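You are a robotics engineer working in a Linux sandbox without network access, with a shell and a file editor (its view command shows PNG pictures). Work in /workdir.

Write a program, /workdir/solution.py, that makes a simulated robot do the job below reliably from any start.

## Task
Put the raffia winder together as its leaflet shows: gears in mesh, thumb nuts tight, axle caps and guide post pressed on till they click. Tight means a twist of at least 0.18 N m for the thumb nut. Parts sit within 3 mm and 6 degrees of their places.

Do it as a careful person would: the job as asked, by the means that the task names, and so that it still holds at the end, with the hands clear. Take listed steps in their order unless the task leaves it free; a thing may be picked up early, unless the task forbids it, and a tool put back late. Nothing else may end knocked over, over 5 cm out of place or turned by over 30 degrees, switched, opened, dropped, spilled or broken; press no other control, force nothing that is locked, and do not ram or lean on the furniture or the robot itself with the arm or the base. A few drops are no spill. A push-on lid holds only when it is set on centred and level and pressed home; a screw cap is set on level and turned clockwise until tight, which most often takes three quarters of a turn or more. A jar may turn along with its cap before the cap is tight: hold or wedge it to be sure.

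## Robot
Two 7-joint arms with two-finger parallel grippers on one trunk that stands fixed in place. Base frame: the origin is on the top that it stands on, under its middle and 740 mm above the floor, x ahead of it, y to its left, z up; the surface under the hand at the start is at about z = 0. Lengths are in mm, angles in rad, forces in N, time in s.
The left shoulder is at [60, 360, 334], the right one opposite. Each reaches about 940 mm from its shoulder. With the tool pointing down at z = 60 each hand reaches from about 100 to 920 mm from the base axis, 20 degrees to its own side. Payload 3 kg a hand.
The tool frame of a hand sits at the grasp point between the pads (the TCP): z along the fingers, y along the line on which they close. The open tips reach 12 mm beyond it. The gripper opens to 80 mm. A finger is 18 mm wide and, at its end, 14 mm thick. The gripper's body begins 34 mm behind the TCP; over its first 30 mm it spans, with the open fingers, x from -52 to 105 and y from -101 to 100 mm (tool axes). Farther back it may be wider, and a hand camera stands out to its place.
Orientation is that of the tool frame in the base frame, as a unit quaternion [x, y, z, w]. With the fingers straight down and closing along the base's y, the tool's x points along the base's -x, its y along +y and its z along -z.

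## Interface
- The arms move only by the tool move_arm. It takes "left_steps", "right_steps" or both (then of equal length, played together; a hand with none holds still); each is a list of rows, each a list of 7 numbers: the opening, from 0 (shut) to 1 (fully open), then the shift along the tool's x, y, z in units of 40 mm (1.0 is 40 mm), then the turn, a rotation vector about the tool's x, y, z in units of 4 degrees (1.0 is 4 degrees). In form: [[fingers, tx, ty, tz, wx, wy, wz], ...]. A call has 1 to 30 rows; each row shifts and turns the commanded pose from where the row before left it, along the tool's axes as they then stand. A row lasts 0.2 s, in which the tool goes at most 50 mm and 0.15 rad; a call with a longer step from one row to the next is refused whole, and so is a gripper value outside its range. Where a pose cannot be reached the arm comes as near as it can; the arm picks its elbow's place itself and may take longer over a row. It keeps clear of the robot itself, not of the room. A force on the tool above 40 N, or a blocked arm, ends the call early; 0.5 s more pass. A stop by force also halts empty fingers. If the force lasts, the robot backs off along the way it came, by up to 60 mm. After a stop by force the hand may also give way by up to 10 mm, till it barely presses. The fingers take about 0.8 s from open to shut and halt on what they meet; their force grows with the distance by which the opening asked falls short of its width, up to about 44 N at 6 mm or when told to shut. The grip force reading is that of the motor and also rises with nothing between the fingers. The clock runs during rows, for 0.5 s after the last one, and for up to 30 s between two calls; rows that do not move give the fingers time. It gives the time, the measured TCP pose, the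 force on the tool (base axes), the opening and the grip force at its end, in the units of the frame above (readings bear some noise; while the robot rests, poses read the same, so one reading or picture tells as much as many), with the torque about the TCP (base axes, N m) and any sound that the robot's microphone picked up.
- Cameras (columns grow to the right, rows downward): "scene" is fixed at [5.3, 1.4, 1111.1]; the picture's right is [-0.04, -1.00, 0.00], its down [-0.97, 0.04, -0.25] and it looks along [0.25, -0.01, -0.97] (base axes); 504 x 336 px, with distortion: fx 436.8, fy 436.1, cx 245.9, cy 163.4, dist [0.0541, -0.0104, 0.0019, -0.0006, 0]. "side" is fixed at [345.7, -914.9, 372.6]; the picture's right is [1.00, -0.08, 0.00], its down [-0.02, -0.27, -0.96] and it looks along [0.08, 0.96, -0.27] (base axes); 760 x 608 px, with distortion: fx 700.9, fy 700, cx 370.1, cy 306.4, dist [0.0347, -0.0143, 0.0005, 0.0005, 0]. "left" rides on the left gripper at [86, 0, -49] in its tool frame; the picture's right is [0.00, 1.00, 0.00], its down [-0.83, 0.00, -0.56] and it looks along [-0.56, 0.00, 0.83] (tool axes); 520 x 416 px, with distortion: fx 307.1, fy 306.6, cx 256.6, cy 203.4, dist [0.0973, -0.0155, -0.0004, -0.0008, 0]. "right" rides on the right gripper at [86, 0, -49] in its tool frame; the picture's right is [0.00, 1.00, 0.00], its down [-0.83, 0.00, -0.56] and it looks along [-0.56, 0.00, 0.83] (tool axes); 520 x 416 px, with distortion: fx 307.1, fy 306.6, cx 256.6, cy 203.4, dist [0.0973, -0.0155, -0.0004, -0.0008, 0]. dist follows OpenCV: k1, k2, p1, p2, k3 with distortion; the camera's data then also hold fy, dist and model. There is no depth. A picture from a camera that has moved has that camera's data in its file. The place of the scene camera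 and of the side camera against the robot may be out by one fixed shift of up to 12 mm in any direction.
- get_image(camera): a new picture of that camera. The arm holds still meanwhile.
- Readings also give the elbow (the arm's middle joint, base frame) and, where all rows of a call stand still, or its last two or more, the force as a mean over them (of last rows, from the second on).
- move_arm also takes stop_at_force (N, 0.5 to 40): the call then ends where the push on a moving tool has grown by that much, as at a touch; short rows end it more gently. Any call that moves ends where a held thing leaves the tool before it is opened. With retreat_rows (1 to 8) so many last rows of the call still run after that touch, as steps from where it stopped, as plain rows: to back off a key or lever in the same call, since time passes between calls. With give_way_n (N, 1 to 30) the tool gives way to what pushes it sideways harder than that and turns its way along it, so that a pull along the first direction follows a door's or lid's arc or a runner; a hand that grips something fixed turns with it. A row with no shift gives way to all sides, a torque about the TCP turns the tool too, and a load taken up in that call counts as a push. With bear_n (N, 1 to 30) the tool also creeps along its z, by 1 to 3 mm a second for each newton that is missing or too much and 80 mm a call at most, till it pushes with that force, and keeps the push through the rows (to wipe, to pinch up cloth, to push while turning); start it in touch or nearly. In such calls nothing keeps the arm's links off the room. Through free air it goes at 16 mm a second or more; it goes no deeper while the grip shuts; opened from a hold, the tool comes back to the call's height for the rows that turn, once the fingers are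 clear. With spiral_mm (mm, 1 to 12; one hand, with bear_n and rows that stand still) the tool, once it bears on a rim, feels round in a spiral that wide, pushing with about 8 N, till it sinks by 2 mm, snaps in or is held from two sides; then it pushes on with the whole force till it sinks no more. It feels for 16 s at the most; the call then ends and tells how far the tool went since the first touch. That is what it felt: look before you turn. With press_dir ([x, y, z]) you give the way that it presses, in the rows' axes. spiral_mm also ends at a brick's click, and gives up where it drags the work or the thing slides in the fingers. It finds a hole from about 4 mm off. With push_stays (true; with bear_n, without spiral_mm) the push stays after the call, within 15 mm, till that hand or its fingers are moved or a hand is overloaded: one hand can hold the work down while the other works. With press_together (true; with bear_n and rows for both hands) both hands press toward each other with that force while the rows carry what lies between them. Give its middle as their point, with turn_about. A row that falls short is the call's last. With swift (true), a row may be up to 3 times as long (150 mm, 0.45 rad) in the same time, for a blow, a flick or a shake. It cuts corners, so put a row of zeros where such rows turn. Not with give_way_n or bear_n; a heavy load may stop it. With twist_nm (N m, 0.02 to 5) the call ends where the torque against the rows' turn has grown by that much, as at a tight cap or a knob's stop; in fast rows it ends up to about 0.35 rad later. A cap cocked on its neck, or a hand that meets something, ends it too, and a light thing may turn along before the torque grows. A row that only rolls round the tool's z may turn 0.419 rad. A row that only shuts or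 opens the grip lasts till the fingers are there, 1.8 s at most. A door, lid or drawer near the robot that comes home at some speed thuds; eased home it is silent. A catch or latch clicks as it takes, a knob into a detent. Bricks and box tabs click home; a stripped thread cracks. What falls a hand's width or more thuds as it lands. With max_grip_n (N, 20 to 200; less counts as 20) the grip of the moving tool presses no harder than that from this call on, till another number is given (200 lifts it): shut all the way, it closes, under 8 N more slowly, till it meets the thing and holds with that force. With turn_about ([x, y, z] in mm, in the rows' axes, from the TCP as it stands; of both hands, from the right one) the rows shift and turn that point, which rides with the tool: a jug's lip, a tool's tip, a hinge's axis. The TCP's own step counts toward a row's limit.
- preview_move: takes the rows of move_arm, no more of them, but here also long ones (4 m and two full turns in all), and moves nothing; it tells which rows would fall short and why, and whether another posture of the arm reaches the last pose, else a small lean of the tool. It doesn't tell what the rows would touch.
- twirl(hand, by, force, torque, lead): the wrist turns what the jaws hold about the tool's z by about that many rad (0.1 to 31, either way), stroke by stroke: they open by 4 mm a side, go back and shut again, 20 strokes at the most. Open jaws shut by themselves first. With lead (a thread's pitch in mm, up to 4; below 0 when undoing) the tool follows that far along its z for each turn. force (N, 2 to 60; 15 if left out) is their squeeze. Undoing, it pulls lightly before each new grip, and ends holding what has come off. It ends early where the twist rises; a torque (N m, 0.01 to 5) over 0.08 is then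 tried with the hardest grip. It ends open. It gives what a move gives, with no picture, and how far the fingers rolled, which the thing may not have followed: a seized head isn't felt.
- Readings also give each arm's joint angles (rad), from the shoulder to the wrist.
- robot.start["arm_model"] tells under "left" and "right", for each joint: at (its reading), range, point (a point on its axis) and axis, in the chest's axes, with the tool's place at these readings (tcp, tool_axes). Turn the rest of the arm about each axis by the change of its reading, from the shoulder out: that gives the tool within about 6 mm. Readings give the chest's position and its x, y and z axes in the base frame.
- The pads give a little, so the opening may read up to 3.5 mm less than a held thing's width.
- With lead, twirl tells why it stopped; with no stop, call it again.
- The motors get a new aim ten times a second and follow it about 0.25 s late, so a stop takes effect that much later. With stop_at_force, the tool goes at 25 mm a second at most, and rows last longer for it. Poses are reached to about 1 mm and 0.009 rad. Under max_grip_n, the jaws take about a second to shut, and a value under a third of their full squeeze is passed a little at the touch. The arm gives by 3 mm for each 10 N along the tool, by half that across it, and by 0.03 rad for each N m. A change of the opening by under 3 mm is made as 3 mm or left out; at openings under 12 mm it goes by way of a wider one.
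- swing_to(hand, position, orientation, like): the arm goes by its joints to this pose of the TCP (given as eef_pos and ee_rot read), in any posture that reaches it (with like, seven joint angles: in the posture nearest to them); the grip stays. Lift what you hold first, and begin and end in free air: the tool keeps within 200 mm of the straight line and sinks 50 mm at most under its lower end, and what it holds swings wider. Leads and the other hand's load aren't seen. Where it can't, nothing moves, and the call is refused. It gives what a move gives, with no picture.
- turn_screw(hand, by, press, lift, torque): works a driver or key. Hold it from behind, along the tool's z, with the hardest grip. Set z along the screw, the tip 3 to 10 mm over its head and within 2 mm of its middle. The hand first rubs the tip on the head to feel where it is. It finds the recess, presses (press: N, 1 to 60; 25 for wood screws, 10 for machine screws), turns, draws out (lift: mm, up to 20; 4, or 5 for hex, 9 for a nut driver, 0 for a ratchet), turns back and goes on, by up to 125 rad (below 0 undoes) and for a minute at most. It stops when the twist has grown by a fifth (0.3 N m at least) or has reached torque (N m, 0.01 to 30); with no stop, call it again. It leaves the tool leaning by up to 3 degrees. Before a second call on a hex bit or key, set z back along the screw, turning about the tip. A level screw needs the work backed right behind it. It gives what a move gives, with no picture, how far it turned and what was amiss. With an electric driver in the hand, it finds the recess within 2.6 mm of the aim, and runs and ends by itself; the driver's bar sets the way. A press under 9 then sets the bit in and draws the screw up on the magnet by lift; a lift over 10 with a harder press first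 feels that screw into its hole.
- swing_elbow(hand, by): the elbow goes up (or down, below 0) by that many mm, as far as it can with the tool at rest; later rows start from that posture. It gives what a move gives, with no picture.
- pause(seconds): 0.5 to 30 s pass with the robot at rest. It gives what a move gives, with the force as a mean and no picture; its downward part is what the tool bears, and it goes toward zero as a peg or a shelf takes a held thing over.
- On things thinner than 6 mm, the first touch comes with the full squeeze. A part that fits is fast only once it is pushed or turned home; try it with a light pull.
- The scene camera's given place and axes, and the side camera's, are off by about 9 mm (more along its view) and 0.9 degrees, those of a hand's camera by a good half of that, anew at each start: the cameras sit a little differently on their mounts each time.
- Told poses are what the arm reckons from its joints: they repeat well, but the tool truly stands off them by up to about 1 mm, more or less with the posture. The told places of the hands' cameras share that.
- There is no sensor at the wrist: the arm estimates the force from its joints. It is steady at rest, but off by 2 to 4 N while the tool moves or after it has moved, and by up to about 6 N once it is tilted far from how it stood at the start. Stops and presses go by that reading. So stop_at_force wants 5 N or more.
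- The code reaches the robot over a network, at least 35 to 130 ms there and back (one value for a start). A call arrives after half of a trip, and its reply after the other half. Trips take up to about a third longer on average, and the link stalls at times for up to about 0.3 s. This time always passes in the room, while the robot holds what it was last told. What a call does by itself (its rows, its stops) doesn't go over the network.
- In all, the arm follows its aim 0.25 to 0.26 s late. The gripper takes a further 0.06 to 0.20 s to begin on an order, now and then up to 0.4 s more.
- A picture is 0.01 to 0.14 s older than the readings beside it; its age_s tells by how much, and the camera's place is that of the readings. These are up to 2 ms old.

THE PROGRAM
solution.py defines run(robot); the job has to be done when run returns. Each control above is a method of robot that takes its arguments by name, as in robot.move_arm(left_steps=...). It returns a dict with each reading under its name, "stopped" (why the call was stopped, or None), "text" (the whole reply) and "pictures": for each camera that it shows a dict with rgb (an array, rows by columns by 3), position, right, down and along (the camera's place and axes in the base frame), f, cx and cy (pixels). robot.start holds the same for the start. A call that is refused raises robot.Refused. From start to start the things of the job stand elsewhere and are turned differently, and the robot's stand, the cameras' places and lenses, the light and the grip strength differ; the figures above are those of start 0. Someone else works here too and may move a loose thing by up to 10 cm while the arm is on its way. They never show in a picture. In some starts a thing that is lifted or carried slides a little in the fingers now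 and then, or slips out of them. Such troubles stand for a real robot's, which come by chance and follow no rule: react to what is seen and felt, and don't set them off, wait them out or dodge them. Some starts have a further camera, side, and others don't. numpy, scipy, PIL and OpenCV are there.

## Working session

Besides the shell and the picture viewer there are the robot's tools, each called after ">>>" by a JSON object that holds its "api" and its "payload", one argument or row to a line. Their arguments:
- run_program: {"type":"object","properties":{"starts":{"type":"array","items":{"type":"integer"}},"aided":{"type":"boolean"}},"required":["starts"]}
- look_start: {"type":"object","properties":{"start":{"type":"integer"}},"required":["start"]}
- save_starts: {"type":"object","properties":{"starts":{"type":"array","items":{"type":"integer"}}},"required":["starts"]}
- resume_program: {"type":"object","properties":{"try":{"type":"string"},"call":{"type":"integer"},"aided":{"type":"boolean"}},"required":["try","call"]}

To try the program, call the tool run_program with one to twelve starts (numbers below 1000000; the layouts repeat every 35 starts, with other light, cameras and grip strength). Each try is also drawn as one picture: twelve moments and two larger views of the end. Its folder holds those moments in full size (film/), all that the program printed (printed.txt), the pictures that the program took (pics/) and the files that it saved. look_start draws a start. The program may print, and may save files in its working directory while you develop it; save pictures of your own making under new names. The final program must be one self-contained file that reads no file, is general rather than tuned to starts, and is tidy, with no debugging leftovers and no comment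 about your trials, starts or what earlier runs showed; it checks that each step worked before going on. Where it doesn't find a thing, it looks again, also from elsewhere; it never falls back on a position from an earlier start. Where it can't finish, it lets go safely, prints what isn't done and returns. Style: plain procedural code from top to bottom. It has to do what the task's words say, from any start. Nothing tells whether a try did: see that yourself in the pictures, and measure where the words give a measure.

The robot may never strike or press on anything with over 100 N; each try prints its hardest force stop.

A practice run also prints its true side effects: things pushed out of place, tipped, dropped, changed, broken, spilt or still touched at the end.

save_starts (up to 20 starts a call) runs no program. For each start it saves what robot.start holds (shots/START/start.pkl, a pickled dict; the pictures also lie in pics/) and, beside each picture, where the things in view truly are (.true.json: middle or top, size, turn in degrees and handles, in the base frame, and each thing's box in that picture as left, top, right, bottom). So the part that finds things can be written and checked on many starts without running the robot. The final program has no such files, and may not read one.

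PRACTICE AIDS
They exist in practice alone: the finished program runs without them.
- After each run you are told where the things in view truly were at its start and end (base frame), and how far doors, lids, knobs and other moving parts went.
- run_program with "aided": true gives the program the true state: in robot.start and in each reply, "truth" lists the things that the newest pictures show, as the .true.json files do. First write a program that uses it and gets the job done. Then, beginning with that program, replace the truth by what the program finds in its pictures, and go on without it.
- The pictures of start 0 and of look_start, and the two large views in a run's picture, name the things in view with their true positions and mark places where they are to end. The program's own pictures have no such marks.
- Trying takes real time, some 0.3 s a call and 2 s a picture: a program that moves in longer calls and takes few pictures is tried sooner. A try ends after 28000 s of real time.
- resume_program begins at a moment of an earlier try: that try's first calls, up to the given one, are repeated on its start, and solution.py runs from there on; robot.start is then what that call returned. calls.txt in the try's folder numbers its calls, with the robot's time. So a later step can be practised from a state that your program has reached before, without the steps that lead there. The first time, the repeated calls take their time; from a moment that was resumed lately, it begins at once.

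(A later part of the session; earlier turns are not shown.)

```bash
cd /workdir; ls; wc -l src/*; cat src/a_head* src/d_motion*
```

```text
__pycache__
ba0.py
ba1.py
bak_047
cams.pkl
cmp.py
dev.py
ds.pkl
ds1.py
ds2.py
ds3.py
ds4.py
ds5.py
ds6.py
ds7.py
ds8.py
ds_39.pkl
ds_64.pkl
ed.py
evf.py
ex.py
ex2.py
extra.py
extra_drop.py
extra_drop2.py
extra_lay.py
extra_long.py
extra_post.py
extra_post2.py
extra_post3.py
fing.pkl
fing.py
fing2.py
fix24.pkl
fv.py
gg.py
hard.py
kin.py
leaflets.pkl
lf.py
lib0.py
mech.py
mk.py
mk.sh
mont.py
nm.py
obs.py
pd.py
pd2.py
pd3.py
pics
pm.py
pr.sh
q.py
q2.py
reach.py
rs.py
runs
sh.py
shots
sim.py
solution.py
src
st.py
st0.py
st2.py
start0
t.py
t1.py
t2.py
tv.py
v
v1.py
v2.py
v3.py
v4.py
v5.py
vis0.py
vis1.py
   338 src/a_head.py
   251 src/b_vision.py
   259 src/c_detect.py
   299 src/d_motion.py
   147 src/e_map.py
   409 src/f_parts.py
   310 src/g_steps.py
  2013 total
"""Puts the raffia winder together in the order of its leaflet.

The base is found in the scene picture, and each hand camera is calibrated on it. The hand cameras
then find the loose parts by their outlines and colours. Every part is looked at again before it is
gripped, in the fingers before it is fitted, and in its place afterwards.

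Lengths are in mm and angles in degrees. A pose is a pair of a position and a rotation matrix. The
kit's frame lies on the table under the middle of the base, x toward the leaflet, y along the base.
"""
import contextlib
import functools
import itertools

import cv2
import numpy as np
from scipy.spatial.distance import cdist
from scipy.spatial.transform import Rotation

# ---------------------------------------------------------------------------------------- the kit

WOODEN_PIN, POST_HOLE, NEAR_STUD, TALL_AXLE, SHORT_AXLE, MEDIUM_AXLE, FAR_STUD = 148, 98, 52, -2, -41, -95, -158
PINS = {WOODEN_PIN: (5.4, 78), NEAR_STUD: (2.9, 63), TALL_AXLE: (4, 138), SHORT_AXLE: (4, 45),
        MEDIUM_AXLE: (4, 83), FAR_STUD: (2.9, 63)}  # place along the base: radius, top
GUARD_REST, POST_STAND, WALL = (115, 0, 12), (100, 190, 0), (390, 0, 0)
GUARD_CLEAR = 97  # the guard's x at which the hand has room between the base and a leaflet that stands close
HOMES = {'guard': GUARD_REST, 'post': POST_STAND}
ROUND_THE_BASE = [(170, 340, 0), (-150, 370, 0), (-130, 130, 0), (-130, -130, 0), (-150, -370, 0), (170, -340, 0)]

# rounds: (x, y, bottom, top, radius); blocks: (bottom, top, half length, half width);
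# rings: (x, y, z, radius), edges that hide nothing; sideways: rings that show only when the part lies;
# socket: (z, half side) of a square hole;
# teeth: their number; period: the smallest turn after which the thing looks the same;
# hold: (width, height of the fingertips) for the grip; lies: the tilts at which it may rest after a fall.
SHAPES = {
    'base': dict(blocks=[(0, 18, 42, 185)], rounds=[(0, y, 18, top - 3, r) for y, (r, top) in PINS.items()],
                 rings=[(0, POST_HOLE, 18, 5)] + [(x, y, 18.3, 3.5) for x in (-32, 32) for y in (-176, 176)]),
    'wall': dict(blocks=[(0, 700, 1, 1000)]),
    'stand': dict(blocks=[(0, 16, 20, 20)]),
    'rest': dict(blocks=[(0, 12, 26, 5)]),
    'tie': dict(blocks=[(0, 4, 5, 75)]),
    'mast': dict(rounds=[(0, 0, 0, 85, 50)] + [(-0.2 * z, 0, 104 + z, 144 + z, 20) for z in range(0, 480, 40)],
                 blocks=[(84, 104, 76, 28)]),
    'pedestal': dict(rounds=[(0, 0, 0, 140, 72), (0, 0, 140, 640, 62), (-50, 0, 0, 90, 90)]),
    'guard': dict(blocks=[(0, 5, 22, 120)], period=360, hold=(44, 1),
                  rings=[(0, 105, 5, 3.2), (0, 51, 5, 11.5), (0, -42, 5, 11.5), (0, -105, 5, 3.2)]),
    'post': dict(rounds=[(0, 0, 18, 72, 7.9), (0, 0, 73, 76.3, 10.7), (0, 0, 90.5, 93.5, 11), (0, 0, 3, 18, 4.3)],
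                 hold=(22, 76), lies=(87.2,)),
    'large gear': dict(teeth=20, rounds=[(0, 0, 9.4, 24.4, 10.3)], blocks=[(24.4, 37.8, 7.05, 7.05)],
                       rings=[(0, 0, 39.7, 4.1), (0, 0, 0, 4.2)], period=90, hold=(20.6, 14), lies=(90, 131, 180)),
    'middle gear': dict(teeth=16, rounds=[(0, 0, 9.4, 16.8, 10.4)], rings=[(0, 0, 16.8, 4.2), (0, 0, 0, 4.2)],
                        period=22.5, hold=(20.6, 10.9), lies=(90, 180)),
    'small gear': dict(teeth=10, rounds=[(0, 0, 9.4, 24.4, 10.3)], blocks=[(24.4, 37.8, 7.05, 7.05)],
                       rings=[(0, 0, 39.7, 4.1), (0, 0, 0, 4.2)], period=180, hold=(20.6, 14), lies=(109,)),
    'wheel': dict(rounds=[(0, 0, 0, 9.8, 35.9), (27.1, 0, 9.8, 38, 6.7)], socket=(9.8, 7.23),
                  period=360, hold=(72, 2), lies=(90, -153)),
    'flange': dict(rounds=[(0, 0, 0, 4, 27.9), (0, 0, 4, 15.9, 10.8)], rings=[(0, 0, z, 4.35) for z in (0, 15.9)],
                   hold=(21.6, 6), lies=(180,)),
    'spool': dict(rounds=[(0, 0, 3.5, 46.3, 25.5)], rings=[(0, 0, 49.2, 22), (0, 0, 49.8, 7), (0, 0, 0, 7)],
                  sideways=[(0, 0, 0.6, 22)], hold=(51, 30), lies=(90,)),
    'reel': dict(rounds=[(0, 0, 0, 4.6, 28), (0, 0, 4.6, 50.2, 14)], rings=[(0, 0, 52.5, 12.2), (0, 0, 52.5, 4.3)],
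                 hold=(28, 44), lies=(107, 180)),
    'core': dict(rounds=[(0, 0, 0, 47.5, 17.75)], rings=[(0, 0, z, 14.4) for z in (0, 47.5)], hold=(36, 38),
                 lies=(90,)),
    'pillar': dict(rounds=[(0, 0, 0, 27.9, 8.9)], rings=[(0, 0, z, 3.35) for z in (0, 27.9)], hold=(18, 12),
                   lies=(90,)),
    'cap': dict(rounds=[(0, 0, 0, 15.7, 9.1)], rings=[(0, 0, 0, 4)], sideways=[(0, 0, 12, 9.1), (0, 0, 19, 4.5)],
                hold=(18.2, 2.5), lies=(90, 150, 180)),
    'bush': dict(rounds=[(0, 0, 0, 9.3, 9.3)], rings=[(0, 0, z, 4.25) for z in (0, 9.3)], hold=(18.6, 1.7),
                 lies=(90,)),
    'nut': dict(rounds=[(0, 0, 4, 13.6, 12.6), (0, 0, 0, 4, 6.8)], rings=[(0, 0, z, 3.1) for z in (0, 13.6)],
                hold=(25.5, 2), lies=(90, 180)),
}
LOOSE = {'large gear': 1, 'middle gear': 1, 'small gear': 1, 'wheel': 1, 'flange': 1, 'spool': 1, 'reel': 1,
         'core': 1, 'pillar': 2, 'cap': 2, 'bush': 3, 'nut': 2}
# Hue and least saturation against the table's colour; the grey parts have limits of lightness instead.
HUES = {'large gear': (-2, 0.3), 'cap': (-2, 0.3), 'flange': (-45, 0.3), 'post': (-50, 0.3), 'core': (-63, 0.08),
        'bush': (-78, 0.3), 'middle gear': (-85, 0.3), 'spool': (-119, 0.3), 'wheel': (-145, 0.3),
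        'small gear': (122, 0.3)}
GREYS = {'pillar': (-3, -0.2), 'nut': (-0.7, 3), 'reel': (-0.6, 3)}
SOFT, PRESSED, EITHER_WAY_UP = ('core', 'spool'), ('cap', 'post'), ('bush', 'pillar', 'core', 'spool')
FLAT_TOPS = {'base': 18, 'guard': 5, 'large gear': 9.4, 'wheel': 9.8}
POST_HEAD = 83
POST_HOLDS = (POST_HEAD, 11), (57, 7.9), (29, 7.9)  # where the fallen post can be held, and its radius there
# Points (along, aside) on and round the post's shaft, and on and round its head, with their colour and sign.
POST_MARKS = [(0, 1, [(5, 2), (13, 2), *itertools.product((22, 34, 46, 58, 68), (2, 6))]),
              (0, -1, [(5, 7), (13, 7), *itertools.product((22, 34, 46, 58, 68), [10])]),
              (1, 1, [(75, 2), (75, 8), (83, 3), (88, 3), (91, 2), (91, 8)]),
              (1, -1, [(69, 5), (75, 14), (83, 11), (91, 14), (99, 3), (99, 8)])]
TIGHT = 0.24  # N m, the twist that a thumb nut is given
DOUBTFUL, SURE = 0.4, 0.5  # scores of a sighting
CELL = 1.25  # of a map of the table
LEAFLET_SLOPE = np.array([0.48, 0, 0.877])

# -------------------------------------------------------------------------------------- the robot

HANDS = ('left', 'right')
SIDE = {'left': 1, 'right': -1}
SHOULDER = {hand: np.array([60, 360.0 * SIDE[hand], 334]) for hand in HANDS}
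CAMERA_PLACE, CAMERA_LOOK = np.array([86, 0, -49.0]), np.array([-0.56, 0, 0.83])
SPANS = 215, 705  # least and greatest distance of the wrist from the shoulder
WRIST_MIDDLE, WRIST_RANGE = -45, 150  # the left tool's yaw from its bearing; the right one is mirrored
UP = np.array([0, 0, 1.0])
TIPS = 12.3
PALM_ROOM = 28  # how far a pin may stand up between the fingers, from the TCP
ALL_TILTS = (-28, -15, 0, 12, 25, 35, 45, 53)
END_TILTS = (-28, -20, 0, 25, 45, 55, 62, 70)  # for leaving a fallen part
ONLY_SLID = 12  # a part that lies farther off the fingers' middle is not lifted
GOOD_PLAN, POOR_PLAN = 6, 20  # costs

# Boxes in the tool frame, (x from, x to, y from, y to, front end in z); all reach back to the wrist.
# The fingers' y counts from the pad's face.
FINGER_BOXES = np.array([[-9, 9, 0, 15, TIPS], [-10, 10, 8, 17, -3], [-10, 10, 8, 20, -6], [-11, 11, 8, 25, -11],
                         [-11, 11, 8, 30, -18]])
# The ends of the edges that a finger shows to the hand's camera.
FINGER_EDGES = [((8.3, 1.5, 10), (8.5, 13.3, 10.1)), ((8.8, 9.3, 9), (8.9, 9.3, -4.5)),
                ((8.8, 14.3, 7.5), (8.8, 14.3, -4.5)), ((7.5, 7.9, -5.9), (-7.5, 7.9, -5.9)),
                ((-8.7, 1, -5.4), (-8.7, 7.5, -5.5)), ((-8.7, 0, 0.5), (-8.7, 0, -4.5))]
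BODY_BOXES = np.array([[-21, 21, -94, 94, -34], [-21, 21, -102, 102, -44], [-53, -21, -17, 17, -45],
                       [21, 40, -6, 6, -83], [40, 56, -6, 6, -77], [56, 72, -6, 6, -70], [72, 108, -15, 15, -44],
                       [-26, 26, -102, 102, -90], [-45, 45, -45, 45, -100], [-70, 70, -70, 70, -125]], float)

state = {}


class Trouble(Exception):
    """A step cannot be finished."""


class Slip(Trouble):
    """A part has left the fingers."""


# --------------------------------------------------------------------------------------- geometry

def unit(v):
    return v / np.maximum(np.linalg.norm(v, axis=-1, keepdims=True), 1e-9)


def wrap(angle, period=360):
    return (angle + period / 2) % period - period / 2


def turn(x=0, y=0, z=0):
    """The rotation matrix of a rotation vector."""
    return cv2.Rodrigues(np.radians([x, y, z]).astype(float))[0]


def turn_vector(rotation):
    return np.degrees(Rotation.from_matrix(rotation).as_rotvec())


def yaw_of(rotation):
    return np.degrees(np.arctan2(rotation[1, 0] - rotation[0, 1], rotation[0, 0] + rotation[1, 1]))


def placed(pose, points):
    return np.asarray(points, float) @ pose[1].T + pose[0]


def local(pose, points):
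    return (np.asarray(points, float) - pose[0]) @ pose[1]


def compose(outer, inner):
    return placed(outer, inner[0]), outer[1] @ inner[1]


def inverse(pose):
    return -pose[0] @ pose[1], pose[1].T


def upright(position, yaw=0):
    return np.array(position, float), turn(z=yaw)


def shifted(pose, shift):
    return pose[0] + shift, pose[1]


def mesh(*axes):
    """All combinations of the values along the axes, one to a row."""
    return np.stack(np.meshgrid(*axes, indexing='ij'), -1).reshape(-1, len(axes)).astype(float)


def ring(x, y, z, radius, count=28):
    """Points on a level circle, and the directions of the circle there."""
    angles = (np.arange(count) + 0.5) * 2 * np.pi / count
    out = np.stack([np.cos(angles), np.sin(angles), 0 * angles], 1)
    return [x, y, z] + radius * out, np.cross(UP, out)


def line(start, end, count):
    start, end = np.array(start, float), np.array(end, float)
    share = (np.arange(count)[:, None] + 0.5) / count
    return start + share * (end - start), np.tile(unit(end - start), (count, 1))


def rectangle(z, half_x, half_y):
    corners = [(half_x, half_y, z), (-half_x, half_y, z), (-half_x, -half_y, z), (half_x, -half_y, z)]
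    counts = [int(4 + half / 5) for half in (half_x, half_y, half_x, half_y)]
    return [line(corners[i], corners[(i + 1) % 4], counts[i]) for i in range(4)]


def join(pieces):
    return np.vstack([piece[0] for piece in pieces]), np.vstack([piece[1] for piece in pieces])


def tooth_outline(teeth, z):
    pitch = 1.5 * teeth
    flank = [(pitch - 3.6, 2.3), (pitch, 2.2), (pitch + 2.7, 0.96)]
    tooth = [(r, -half / r) for r, half in flank] + [(r, half / r) for r, half in flank[::-1]]
    corners = np.array([[r * np.cos(a + k * 2 * np.pi / teeth), r * np.sin(a + k * 2 * np.pi / teeth), z]
                        for k in range(teeth) for r, a in tooth])
    following = np.roll(corners, -1, 0)
    return (corners + following) / 2, unit(following - corners)


def solids(kind, teeth_by=2.7):
    """The cylinders of a thing; a gear's disc reaches that far beyond its pitch circle."""
    shape = SHAPES[kind]
    disc = [(0, 0, 0, 9.4, 1.5 * shape['teeth'] + teeth_by)] if 'teeth' in shape else []
    return disc + shape.get('rounds', [])


@functools.cache
def radius_of(kind):
    return max([np.hypot(x, y) + r for x, y, _, _, r in solids(kind)]
               + [np.hypot(*block[2:]) for block in SHAPES[kind].get('blocks', [])])


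@functools.cache
def height_of(kind):
    shape = SHAPES[kind]
    return max([solid[3] for solid in solids(kind)] + [block[1] for block in shape.get('blocks', [])]
               + [mark[2] for mark in shape.get('rings', []) + shape.get('sideways', [])])


def middle_of(kind, pose):
    return placed(pose, [0, 0, height_of(kind) / 2])


def half_length(kind, pose):
    """The way from a part's middle to its end."""
    return pose[1][:, 1] * SHAPES[kind]['blocks'][0][3] if kind == 'guard' else pose[1][:, 2] * height_of(kind) / 2


def bottom_of(kind, pose):
    """The height of a part's lowest point."""
    up = pose[1][2]
    ends = [up @ [x, y, z] - r * np.hypot(*up[:2]) for x, y, *span, r in solids(kind) for z in span]
    ends += [up[2] * z - np.abs(up[:2]) @ block[2:] for block in SHAPES[kind].get('blocks', []) for z in block[:2]]
    return pose[0][2] + min(0, up[2] * height_of(kind), *ends)


def lean_of(kind, pose):
    """By how much a part would have to be turned to stand the right way up."""
    rise = abs(pose[1][2, 2]) if kind in EITHER_WAY_UP else pose[1][2, 2]
    return np.degrees(np.arccos(np.clip(rise, -1, 1)))


def resting(kind, place, axes):
    """The pose of a part that is turned so and lies on a level surface, its middle over the place."""
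    pose = place - axes[:, 2] * height_of(kind) / 2, axes
    return shifted(pose, UP * (place[2] - bottom_of(kind, pose)))


def beside(kind, pose, points):
    """How far the points lie beside a thing, seen from above."""
    if kind in ('base', 'guard'):
        beyond = np.abs(local(pose, points)[..., :2]) - SHAPES[kind]['blocks'][0][2:]
        return np.linalg.norm(np.maximum(beyond, 0), axis=-1)
    reach = np.hypot(radius_of(kind), np.hypot(*pose[1][2, :2]) * height_of(kind) / 2)
    return np.maximum(np.linalg.norm((points - middle_of(kind, pose))[..., :2], axis=-1) - reach, 0)


def behind_box(points, eye, low, high):
    """Which points a box hides from the eye."""
    ray = eye - points
    ray[np.abs(ray) < 1e-9] = 1e-9
    a, b = (low - points) / ray, (high - points) / ray
    return np.maximum(np.minimum(a, b).max(1), 0) < np.minimum(np.maximum(a, b).min(1), 1)


def behind_shape(kind, points, eye, grow=-0.3):
    """Which points a thing hides from the eye, all in the thing's own frame."""
    hidden = np.zeros(len(points), bool)
    ray = eye - points
    rise = np.where(np.abs(ray[:, 2]) < 1e-9, 1e-9, ray[:, 2])
    for x, y, bottom, top, radius in solids(kind, 2.7 if grow > 0 else -3.6):
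        a, b = (bottom - grow - points[:, 2]) / rise, (top - 0.3 - points[:, 2]) / rise
< truncated lines 379-415 >
...in shape:
        pieces += rectangle(*shape['socket'], shape['socket'][1])
    if 'teeth' in shape:
        for z, facing in ((9.4, eye[2] > 9.4), (0, eye[2] < 0)):
            points, directions = tooth_outline(shape['teeth'], z)
            shown = facing | ((np.cross(directions, UP) * unit((eye - points) * [1, 1, 0])).sum(1) > 0.6)
            pieces.append((points[shown], directions[shown]))
    points, directions = join(pieces)
    end_on = np.abs((directions * unit(eye - points))[:, :2].sum(1)) > 0.85
    shown = ~behind_shape(kind, points, eye) & ~end_on
    return points[shown], directions[shown]



# ------------------------------------------------------------------------------- room for the arm

def other_hand(hand):
    return HANDS[1 - HANDS.index(hand)]


def tool_axes(yaw, tilt=0, roll=0):
    """The fingers point down; a positive tilt lifts the camera, and a roll lifts one finger."""
    return turn(z=yaw) @ turn(x=roll) @ turn(y=tilt) * [-1, 1, -1]


def to_polar(hand, tool):
    """Bearing and distance from the shoulder, height, and the tool's yaw from that bearing, tilt and roll."""
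    out = tool[0] - SHOULDER[hand]
    bearing = np.degrees(np.arctan2(out[1], out[0]))
    yaw, roll, tilt = Rotation.from_matrix(tool[1] * [-1, 1, -1]).as_euler('ZXY', degrees=True)
    middle = WRIST_MIDDLE * SIDE[hand]
    return np.array([bearing, np.hypot(*out[:2]), tool[0][2], wrap(yaw - bearing - middle) + middle, tilt, roll])


def from_polar(hand, polar):
    bearing, distance, height, yaw, tilt, roll = polar
    return SHOULDER[hand] * [1, 1, 0] + turn(z=bearing) @ [distance, 0, height], tool_axes(bearing + yaw, tilt, roll)


def forearm(hand, tool):
    """Points from the wrist to the raised elbow, and the wrist's distance from the shoulder."""
    flange = placed(tool, [0, 0, -207])
    wrist = flange + 88 * tool[1] @ unit(local((flange, tool[1]), SHOULDER[hand]) * [1, 1, 0])
    span, along = np.linalg.norm(wrist - SHOULDER[hand]), unit(wrist - SHOULDER[hand])
    foot = (327 ** 2 - 393 ** 2 + span ** 2) / (2 * span)
    elbow = SHOULDER[hand] + foot * along + np.sqrt(max(327 ** 2 - foot ** 2, 0)) * unit(UP - along * along[2])
    return np.vstack([flange, wrist + np.outer([0, 0.2, 0.4, 0.7, 1], elbow - wrist)]), span


def exertion(hand, tool):
    """How much a pose takes of the arm's reach outward and inward, and of the forearm's turn; 1 is all."""
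    points, span = forearm(hand, tool)
    arm = turn(z=np.degrees(np.arctan2(*(points[1] - SHOULDER[hand])[1::-1])))
    (out, _, up), (ahead, aside, down) = (points[1] - points[-1]) @ arm, tool[1][:, 2] @ arm
    bend = np.arctan2(-down, ahead) - np.arctan2(-up, out) - 0.1
    return np.array([span / SPANS[1], SPANS[0] / span, np.arctan2(abs(aside), np.sin(min(bend, 1.5))) / 1.15])


def strain(hand, tool):
    """How awkward a pose is for the arm; infinite where it is out of reach."""
    yaw = to_polar(hand, tool)[3]
    hand_line = placed(tool, [[0, 0, 0], [0, 0, -207]])
    crowding = 235 / np.linalg.norm((hand_line - SHOULDER[other_hand(hand)])[:, :2], axis=1).min()
    hunch = 224 / np.linalg.norm((placed(tool, [0, 0, -125]) - SHOULDER[hand])[:2])
    limits = np.array([abs(yaw - WRIST_MIDDLE * SIDE[hand]) / WRIST_RANGE, crowding, hunch, *exertion(hand, tool)])
    return (yaw / 250) ** 2 + limits ** [8, 8, 40, 8, 16, 2] @ [1, 1, 4, 2, 3, 2] if limits.max() < 1 else np.inf


@functools.cache
def surface(kind):
    """Points spread over a thing, in its own frame."""
    if kind == 'wall':
        return mesh([0], range(-1000, 1001, 40), range(20, 701, 40))
    if kind == 'leaflet':
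        front = np.outer(np.linspace(0, 306, 30), LEAFLET_SLOPE)
        profile = np.vstack([front, line(front[-1], [215, 0, 0], 10)[0]])
        return (profile[:, None] + mesh([0], np.linspace(-209, 209, 31), [2])).reshape(-1, 3)
    points = []
    for x, y, bottom, top, radius in solids(kind):
        step = max(8, radius / 2.5)
        points += [ring(x, y, z, radius, int(8 + radius / 2))[0] for z in np.arange(top, bottom, -1.5 * step)]
        points += [ring(x, y, top, r, int(4 + r / 2))[0] for r in np.arange(radius - step, 0, -step)]
    points += [ring(*mark, 8)[0] for mark in SHAPES[kind].get('rings', [])]
    points += [[[0, y, top]] for y, (_, top) in PINS.items() if kind == 'base']
    for _, top, half_x, half_y in SHAPES[kind].get('blocks', []):
        points.append(mesh(*[np.linspace(-half, half, int(2 + half / 5)) for half in (half_x, half_y)], [top]))
    return np.vstack(points)


def cloud_of(things):
    """The points of all the things, and the number of the thing that each belongs to."""
    clouds = [placed(thing['pose'], surface(thing['kind'])) for thing in things]
    return np.vstack(clouds), np.repeat(np.arange(len(clouds)), [len(cloud) for cloud in clouds])


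def box_gaps(points, boxes):
    """How far each point lies from the nearest of the boxes."""
    x, y, z = points.T[..., None]
    beyond = np.array([np.maximum(boxes[:, 0] - x, x - boxes[:, 1]), np.maximum(boxes[:, 2] - y, y - boxes[:, 3]),
                       np.maximum(z - boxes[:, 4], -200 - z)])
    return np.sqrt((np.maximum(beyond, 0) ** 2).sum(0).min(1))


def hand_boxes(opening):
    fingers = FINGER_BOXES + np.array([0, 0, 1, 1, 0]) * opening / 2
    return np.vstack([BODY_BOXES, fingers, fingers[:, [0, 1, 3, 2, 4]] * [1, 1, -1, -1, 1]])


def lowest_corner(tool, boxes):
    return placed(tool, np.stack([boxes[:, [i, j, 4]] for i in (0, 1) for j in (2, 3)]))[..., 2].min()


def gaps(hand, tool, opening, cloud, below=1, load=None):
    """How far the arm and its load stay from each thing, and last from the table.

    Whatever lies more than `below` under the fingertips and the load doesn't count.
    """
    (points, owners), boxes = cloud, hand_boxes(opening)
    carried = load and compose(tool, load['grip'])
    bottom = bottom_of(load['kind'], carried) if load else np.inf
    lowest = min(lowest_corner(tool, boxes), bottom)
    near = (points[:, 2] > lowest - below) & (np.abs(points - placed(tool, [0, 0, -90])).max(1) < 190)
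    found = box_gaps(local(tool, points[near]), boxes)
    if load:
        under = np.maximum(bottom - points[near, 2], 0)
        found = np.minimum(found, np.hypot(beside(load['kind'], carried, points[near]), under))
    result = np.full(owners[-1] + 2, 99.0)
    np.minimum.at(result, owners[near], found)
    high = (points[:, 2] > 110) & (np.abs(points[:, :2] - SHOULDER[hand][:2]).max(1) > 80)
    np.minimum.at(result, owners[high], cdist(points[high], forearm(hand, tool)[0]).min(1) - 68)
    result[-1] = lowest_corner(tool, BODY_BOXES)
    return result


def pose_cost(hand, tool, opening, cloud):
    """How awkward and how cramped a pose is; infinite where it won't do."""
    cost = strain(hand, tool)
    if cost == np.inf:
        return cost
    room = gaps(hand, tool, opening, cloud)
    return cost + (30 / room ** 2).sum() if room.min() > 0.5 else np.inf


def leg_between(hand, first, last):
    """Closely spaced poses on an arc round the shoulder."""
    bearing, outward, rise, yaw, tilt, roll = last - first
    length = np.linalg.norm([np.radians(bearing) * max(first[1], last[1]), outward, rise])
    count = int(np.ceil(max(length / 23, np.linalg.norm([bearing + yaw, tilt, roll]) / 4) - 0.02))
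    return [from_polar(hand, first + (last - first) * (i + 1) / count) for i in range(count)]


def route(hand, start, goal, lean, height, near):
    """The legs of a way up to a height, across, perhaps nearer to the shoulder, and down.

    The way up and down leans with the tool and toward the shoulder by the two shares of lean.
    On the nearest way across, which passes the mast, the tool hangs straight.
    """
    ends = []
    for end in (start, goal):
        way = (1 - lean[0]) * UP - lean[0] * end[1][:, 2] + lean[1] * unit((SHOULDER[hand] - end[0]) * [1, 1, 0])
        ends.append(to_polar(hand, shifted(end, way * (height - end[0][2]) / way[2])))
    detour = [np.array([end[0], near, height, *end[3:] * (near > 300)]) for end in ends if near]
    corners = [to_polar(hand, start), ends[0], *detour, ends[1], to_polar(hand, goal)]
    return [leg_between(hand, a, b) for a, b in zip(corners, corners[1:])]


def routes(hand, start, goal, opening, cloud, load):
    """Clear ways from one pose to another: the lowest one for each lean, with ever less room round them."""
    hanging = start[0][2] - bottom_of(load['kind'], compose(start, load['grip'])) if load else 0
    floor = 65 + max(TIPS + 5, hanging)
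    heights = sorted({max(height, floor, start[0][2], goal[0][2]) for height in (0, 130, 170, 210, 260, 320, 400)})
    for margin, lean in itertools.product((15, 4, 2), ((0, 0), (0.7, 0), (0, 0.5), (0, -0.5))):
        for height, near in itertools.product(heights, (None, 430, 340, 260)):
            legs = route(hand, start, goal, lean, height, near)
            checks = [(pose, margin if 0 < i < len(legs) - 1 else 2) for i, leg in enumerate(legs) for pose in leg]
            if all((exertion(hand, pose) < [1.01, 1.03, 1.1]).all() for pose, _ in checks) and all(
                    gaps(hand, pose, opening, cloud, room, load).min() > room for pose, room in checks):
                yield [pose for leg in legs for pose in leg[::-2][::-1] + leg[-1:]] + [goal]
                break


# ----------------------------------------------------------------------------------------- moving

def call(control, **arguments):
    """Calls one of the robot's controls and keeps the readings."""
    reply = getattr(state['robot'], control)(**arguments)
    state['reading'] = {**state['reading'], **reply}
    state['clicked'] |= any(sound in str(reply.get('heard')) for sound in ('snap', 'click'))
    return reply


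def tool_pose(hand):
    reading = state['reading']
    return np.array(reading[hand + '_eef_pos'], float), Rotation.from_quat(reading[hand + '_ee_rot']).as_matrix()


def grip_width(hand):
    return state['reading'][hand + '_grip_width']


def all_things(*without):
    return [thing for thing in state['fixed'] + state['fitted'] + state['loose']
            if not any(thing is other for other in without)]


def rows_along(hand, poses, step):
    """The rows that lead from the tool's pose through the poses, at most `step` long each."""
    rows, start = [], tool_pose(hand)
    for end in poses:
        shift, spin = end[0] - start[0], turn_vector(start[1].T @ end[1])
        count = int(max(np.linalg.norm(shift), np.linalg.norm(spin) / 0.175) / step) + 1
        for i in range(count):
            axes = start[1] @ turn(*spin * i / count)
            rows.append([state['opening'][hand] / 80, *(shift @ axes / count / 40), *(spin / count / 4)])
        start = end
    return np.array(rows).tolist()


def move(hand, poses, step=48, rest=0, **options):
    """Moves the tool through the poses and rests for some rows; gives the last reply."""
    rows = rows_along(hand, poses, step) + [[state['opening'][hand] / 80, 0, 0, 0, 0, 0, 0]] * rest
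    for first in range(0, len(rows), 30):
        reply = call('move_arm', **{hand + '_steps': rows[first:first + 30]}, **options)
        if reply['stopped']:
            break
    load = state['load'][hand]
    if load and (grip_width(hand) < load['width'] / 2 or 'left the tool' in str(reply['stopped'])):
        state['load'][hand] = None
        note_fall(load['kind'], tool_pose(hand)[0])
        print(f'The {load["kind"]} has slipped from the fingers.')
        raise Slip(f'the {load["kind"]} has fallen')
    return reply


def note_fall(kind, place):
    """Notes that a part lies near a place in an unknown attitude, and is to be looked for next."""
    state['last seen'][kind] = place * [1, 1, 0]
    state['fallen'].add(kind)
    state['to find'].add(kind)


def set_opening(hand, opening, **options):
    state['opening'][hand] = opening
    move(hand, [], rest=1, **options)


def travel(hand, goal, opening=None):
    """Takes the tool to a pose in free air by a clear way; tells whether it got there."""
    width = max(grip_width(hand), opening or 0)
    ways = routes(hand, tool_pose(hand), goal, width, cloud_of(all_things()), state['load'][hand])
    for poses in itertools.islice(ways, 6):
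        outline_rows = rows_along(hand, poses[::-1 - len(poses) // 26][::-1], 1000)
        if 'every row is in reach' in call('preview_move', **{hand + '_steps': outline_rows})['text']:
            state['opening'][hand] = state['opening'][hand] if opening is None else opening
            state['parked'][hand] = False
            if move(hand, poses, rest=1)['stopped']:
                raise Trouble(f'the {hand} arm was stopped on its way')
            if np.linalg.norm(forearm(hand, goal)[0][-1] - state['reading'][hand + '_elbow']) > 90:
                call('swing_elbow', hand=hand, by=300)
            return np.linalg.norm(tool_pose(hand)[0] - goal[0]) < 5
    return False


def settle(hand, goal):
    """Takes out what is left between the tool's pose and the goal."""
    for _ in range(2):
        position, axes = tool_pose(hand)
        if np.linalg.norm((goal[0] - position)[:2]) > 0.8 or np.linalg.norm(turn_vector(axes.T @ goal[1])) > 0.4:
            move(hand, [goal], step=15, rest=1)


def park(hand, busy=None):
    """Takes an arm well clear of the work and of the place where the other one is to be busy."""
    def clear(tool):
        return busy is None or np.linalg.norm((tool[0] - busy)[:2]) > 270

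    if state['parked'][hand] and clear(tool_pose(hand)):
        return
    goals = [from_polar(hand, [SIDE[hand] * bearing, distance, height, 0, 0, 0])
             for bearing in (55, 35, 15, -5, -25, -135) for distance, height in ((400, 330), (340, 420), (270, 330))]
    for goal in sorted(goals, key=clear, reverse=True):
        if gaps(hand, goal, 80, cloud_of(all_things())).min() > 45 and travel(hand, goal):
            state['parked'][hand] = True
            return
    raise Trouble(f'the {hand} arm finds no way out')


def look(hand):
    """A new view from a hand's camera."""
    view = make_view(call('get_image', camera=hand)['pictures'][hand], opening=grip_width(hand))
    view.update(hand=hand, tool=compose(view['told'], inverse(state['mount'][hand])))
    return corrected(view, state['fix'][hand])


def viewpoint(target, distance, yaw, tilt=0):
    """The tool pose from which the hand's camera has the target in the middle of its picture."""
    axes = tool_axes(yaw, tilt)
    return target - axes @ (CAMERA_PLACE + distance * CAMERA_LOOK), axes


def look_from(hand, poses):
    """A view from the first of the poses that the hand gets to, or None."""
    cloud = cloud_of(all_things())
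    for pose in poses:
        if strain(hand, pose) < np.inf and gaps(hand, pose, 80, cloud, 15).min() > 15:
            park(other_hand(hand), pose[0])
            if travel(hand, pose):
                if state['opening'][hand] < 80:
                    set_opening(hand, 80)
                return look(hand)
    return None
```

```bash
cd /workdir; cat src/e_map*
```

```text
# ------------------------------------------------------------------------ keeping track of things

def loose(kind):
    """The loose parts of a kind that are known, the surest first and no more than there can be."""
    fitted = sum(part['kind'] == kind for part in state['fitted'])
    parts = sorted((part for part in state['loose'] if part['kind'] == kind), key=lambda part: -part['score'])
    return parts[:LOOSE.get(kind, 1) - fitted]


def missing(kind):
    held = [load for load in state['load'].values() if load]
    return LOOSE.get(kind, 1) - len(loose(kind)) - sum(part['kind'] == kind for part in state['fitted'] + held)


def forget(part):
    for name in ('loose', 'fitted'):
        state[name] = [other for other in state[name] if other is not part]
    state['last seen'][part['kind']] = part['pose'][0] * [1, 1, 0]


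def on_free_table(place):
    """Whether a place lies in the kit's part of the table, and not under the base or the guard."""
    x, y, _ = local(state['kit']['right'], place)
    covers = [thing for thing in all_things() if thing['kind'] in ('base', 'guard')]
    return -400 < x < WALL[0] and abs(y) < 580 and not level_at(place, covers)


def take_in(view):
    """Brings the list of loose parts up to date with a view."""
    eye = view['camera'][0]
    for part in [part for part in state['loose'] if part['kind'] in LOOSE]:
        others = all_things(part)
        if edges_in(view, part['kind'], part['pose'], others)[2] > 0.8:
            pose, score = examine(view, part['kind'], part['pose'], others)
            nearer = np.linalg.norm(eye - pose[0]) < max(230, np.linalg.norm(part['eye'] - pose[0]))
            still_there = part['score'] > SURE and np.linalg.norm(pose[0] - part['pose'][0]) < 2
            if nearer and score < DOUBTFUL - 0.15 * still_there:
                forget(part)
            elif nearer or score > part['score']:
                part.update(pose=pose, score=max(score, part['score'] * still_there), eye=eye)
    parts = [part for part in state['loose'] if part['kind'] in LOOSE]
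    for thing in sightings(view, [kind for kind in LOOSE if loose(kind) or missing(kind)], all_things(*parts)):
        kind, pose = thing['kind'], thing['pose']
        if (bottom_of(kind, pose) > 3 or on_free_table(middle_of(kind, pose))) and not any(
                part['kind'] == kind and explained(thing, part) for part in parts):
            parts.append(thing)
    state['loose'] = [part for part in state['loose'] if part['kind'] not in LOOSE] + without_rivals(parts)
    state['loose'] = [part for part in state['loose']
                      if part['score'] > SURE + 0.1 or any(part is other for other in loose(part['kind']))]


def view_of(target, distance, side=0, tilts=(28, 42, 12, 55)):
    """A view of a place on the table, by whichever hand gets there, if possible turned to a side by that angle."""
    for hand in sorted(HANDS, key=lambda hand: np.linalg.norm(target - SHOULDER[hand])):
        bearing = to_polar(hand, upright(target))[0]
        yaws = sorted((0, -40, 40, -80, 80), key=lambda yaw: abs(yaw - side))
        view = look_from(hand, [viewpoint(target, distance, bearing + yaw, tilt) for yaw in yaws for tilt in tilts])
        if view:
            return view
    return None


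def search_long(kind):
    """Looks from three sides at once for the guard or the post, round where it was last seen."""
    best, find = (None, DOUBTFUL), find_post if kind == 'post' else find_guard
    for place in state['last seen'][kind] + mesh([0, -130], [0, -150, 150], [0]) @ state['kit']['right'][1].T:
        views = [view_of(place, 300)] + [view_of(place, 260, side, (0, 12, 28)) for side in (-80, 80)]
        views = [view for view in views if view]
        if len(views) > 1:
            best = max(best, find(views, place, all_things()), key=lambda found: found[1])
        if best[1] > SURE - 0.05:
            break
    if best[0]:
        state['loose'].append(dict(kind=kind, pose=best[0], score=1))


def search_for(kinds):
    """Looks closely at doubtful parts, round where missing ones were last seen, and then all over the table."""
    def doubtful():
        return [part for kind in kinds for part in loose(kind) if part['score'] < SURE]

    if kinds[0] in HOMES:
        search_long(kinds[0])
        return
    last = [state['last seen'][kind] for kind in kinds if kind in state['last seen']]
    grid = np.vstack([mesh([-260, -30], [-420, -210, 0, 210, 420], [0]), mesh([190], [-400, 400], [0])])
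    grid = sorted(placed(state['kit']['right'], grid), key=lambda at: np.linalg.norm(at - last[0]) if last else at[1])
    looks = [(place, 240, side) for place in last for side in (0, -70, 70)]
    looks += [(place, distance, side) for distance, side in ((300, 0), (240, 70), (240, -70)) for place in grid]
    while True:
        part = next((part for part in doubtful() if part.get('looks', 0) < 2), None)
        if part:
            view = view_of(part['pose'][0], 190, 70 * part.get('looks', 0))
            part['looks'] = part.get('looks', 0) + 1
        elif looks and (doubtful() or any(missing(kind) for kind in kinds)):
            view = view_of(*looks.pop(0))
        else:
            return
        if view:
            take_in(view)


def set_kit(kit, leaflet):
    state['kit'] = dict.fromkeys(HANDS, kit)
    state['fixed'] = fixtures(kit, leaflet)
    state['loose'] = [dict(kind=kind, pose=compose(kit, upright(place)), score=1) for kind, place in HOMES.items()]


def survey():
    """Finds the base and the leaflet, calibrates the hand cameras and lists the loose parts."""
    kit, _ = find_base([make_view(state['robot'].start['pictures']['scene'])], [380, 0], 400, range(-88, 90, 4))
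    set_kit(kit, compose(kit, upright([150, 0, 0])))
    for hand in HANDS:
        if local(kit, tool_pose(hand)[0])[0] > WALL[0] - 110:
            move(hand, [shifted(tool_pose(hand), -80 * kit[1][:, 0])])
    views = [view for view in (view_of(place, 390) for place in placed(kit, ROUND_THE_BASE)) if view]
    kit, match = find_base(views, kit[0], 60, yaw_of(kit[1]) + np.arange(-6, 7))
    if match < 0.4:
        raise Trouble('the base is not to be seen')
    set_kit(kit, find_leaflet(views, kit))
    kits = {}
    for hand in HANDS[::-1]:
        state['fix'][hand], kits[hand], close = calibrate_hand(hand, kit)
        views += close
    views = [corrected(view, state['fix'][view['hand']]) for view in views]
    set_kit(kits['right'], find_leaflet(views, kits['right']))
    state['kit'] = kits
    for view in views:
        take_in(view)
    search_for(list(LOOSE))


def calibrate_hand(hand, kit):
    """Looks at the base from several sides; gives the camera's fix, the kit's pose and the views."""
    views = []
    for yaw, along in ((-90, 0), (-45, -40), (0, -110), (0, 110), (45, 40), (90, 0)):
        poses = [viewpoint(placed(kit, [0, y, 30]), distance, yaw_of(kit[1]) + yaw, tilt)
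                 for y in (along, along + 70 * SIDE[hand], along - 70 * SIDE[hand])
                 for distance, tilt in ((235, 0), (260, 12))]
        views.append(look_from(hand, poses))
    views = [view for view in views if view]
    fix, kit, match = calibrate(views, kit) if len(views) >= 3 else (None, None, 0)
    if match < 0.4:
        raise Trouble(f'the {hand} camera does not make out the base')
    return fix, kit, views
```

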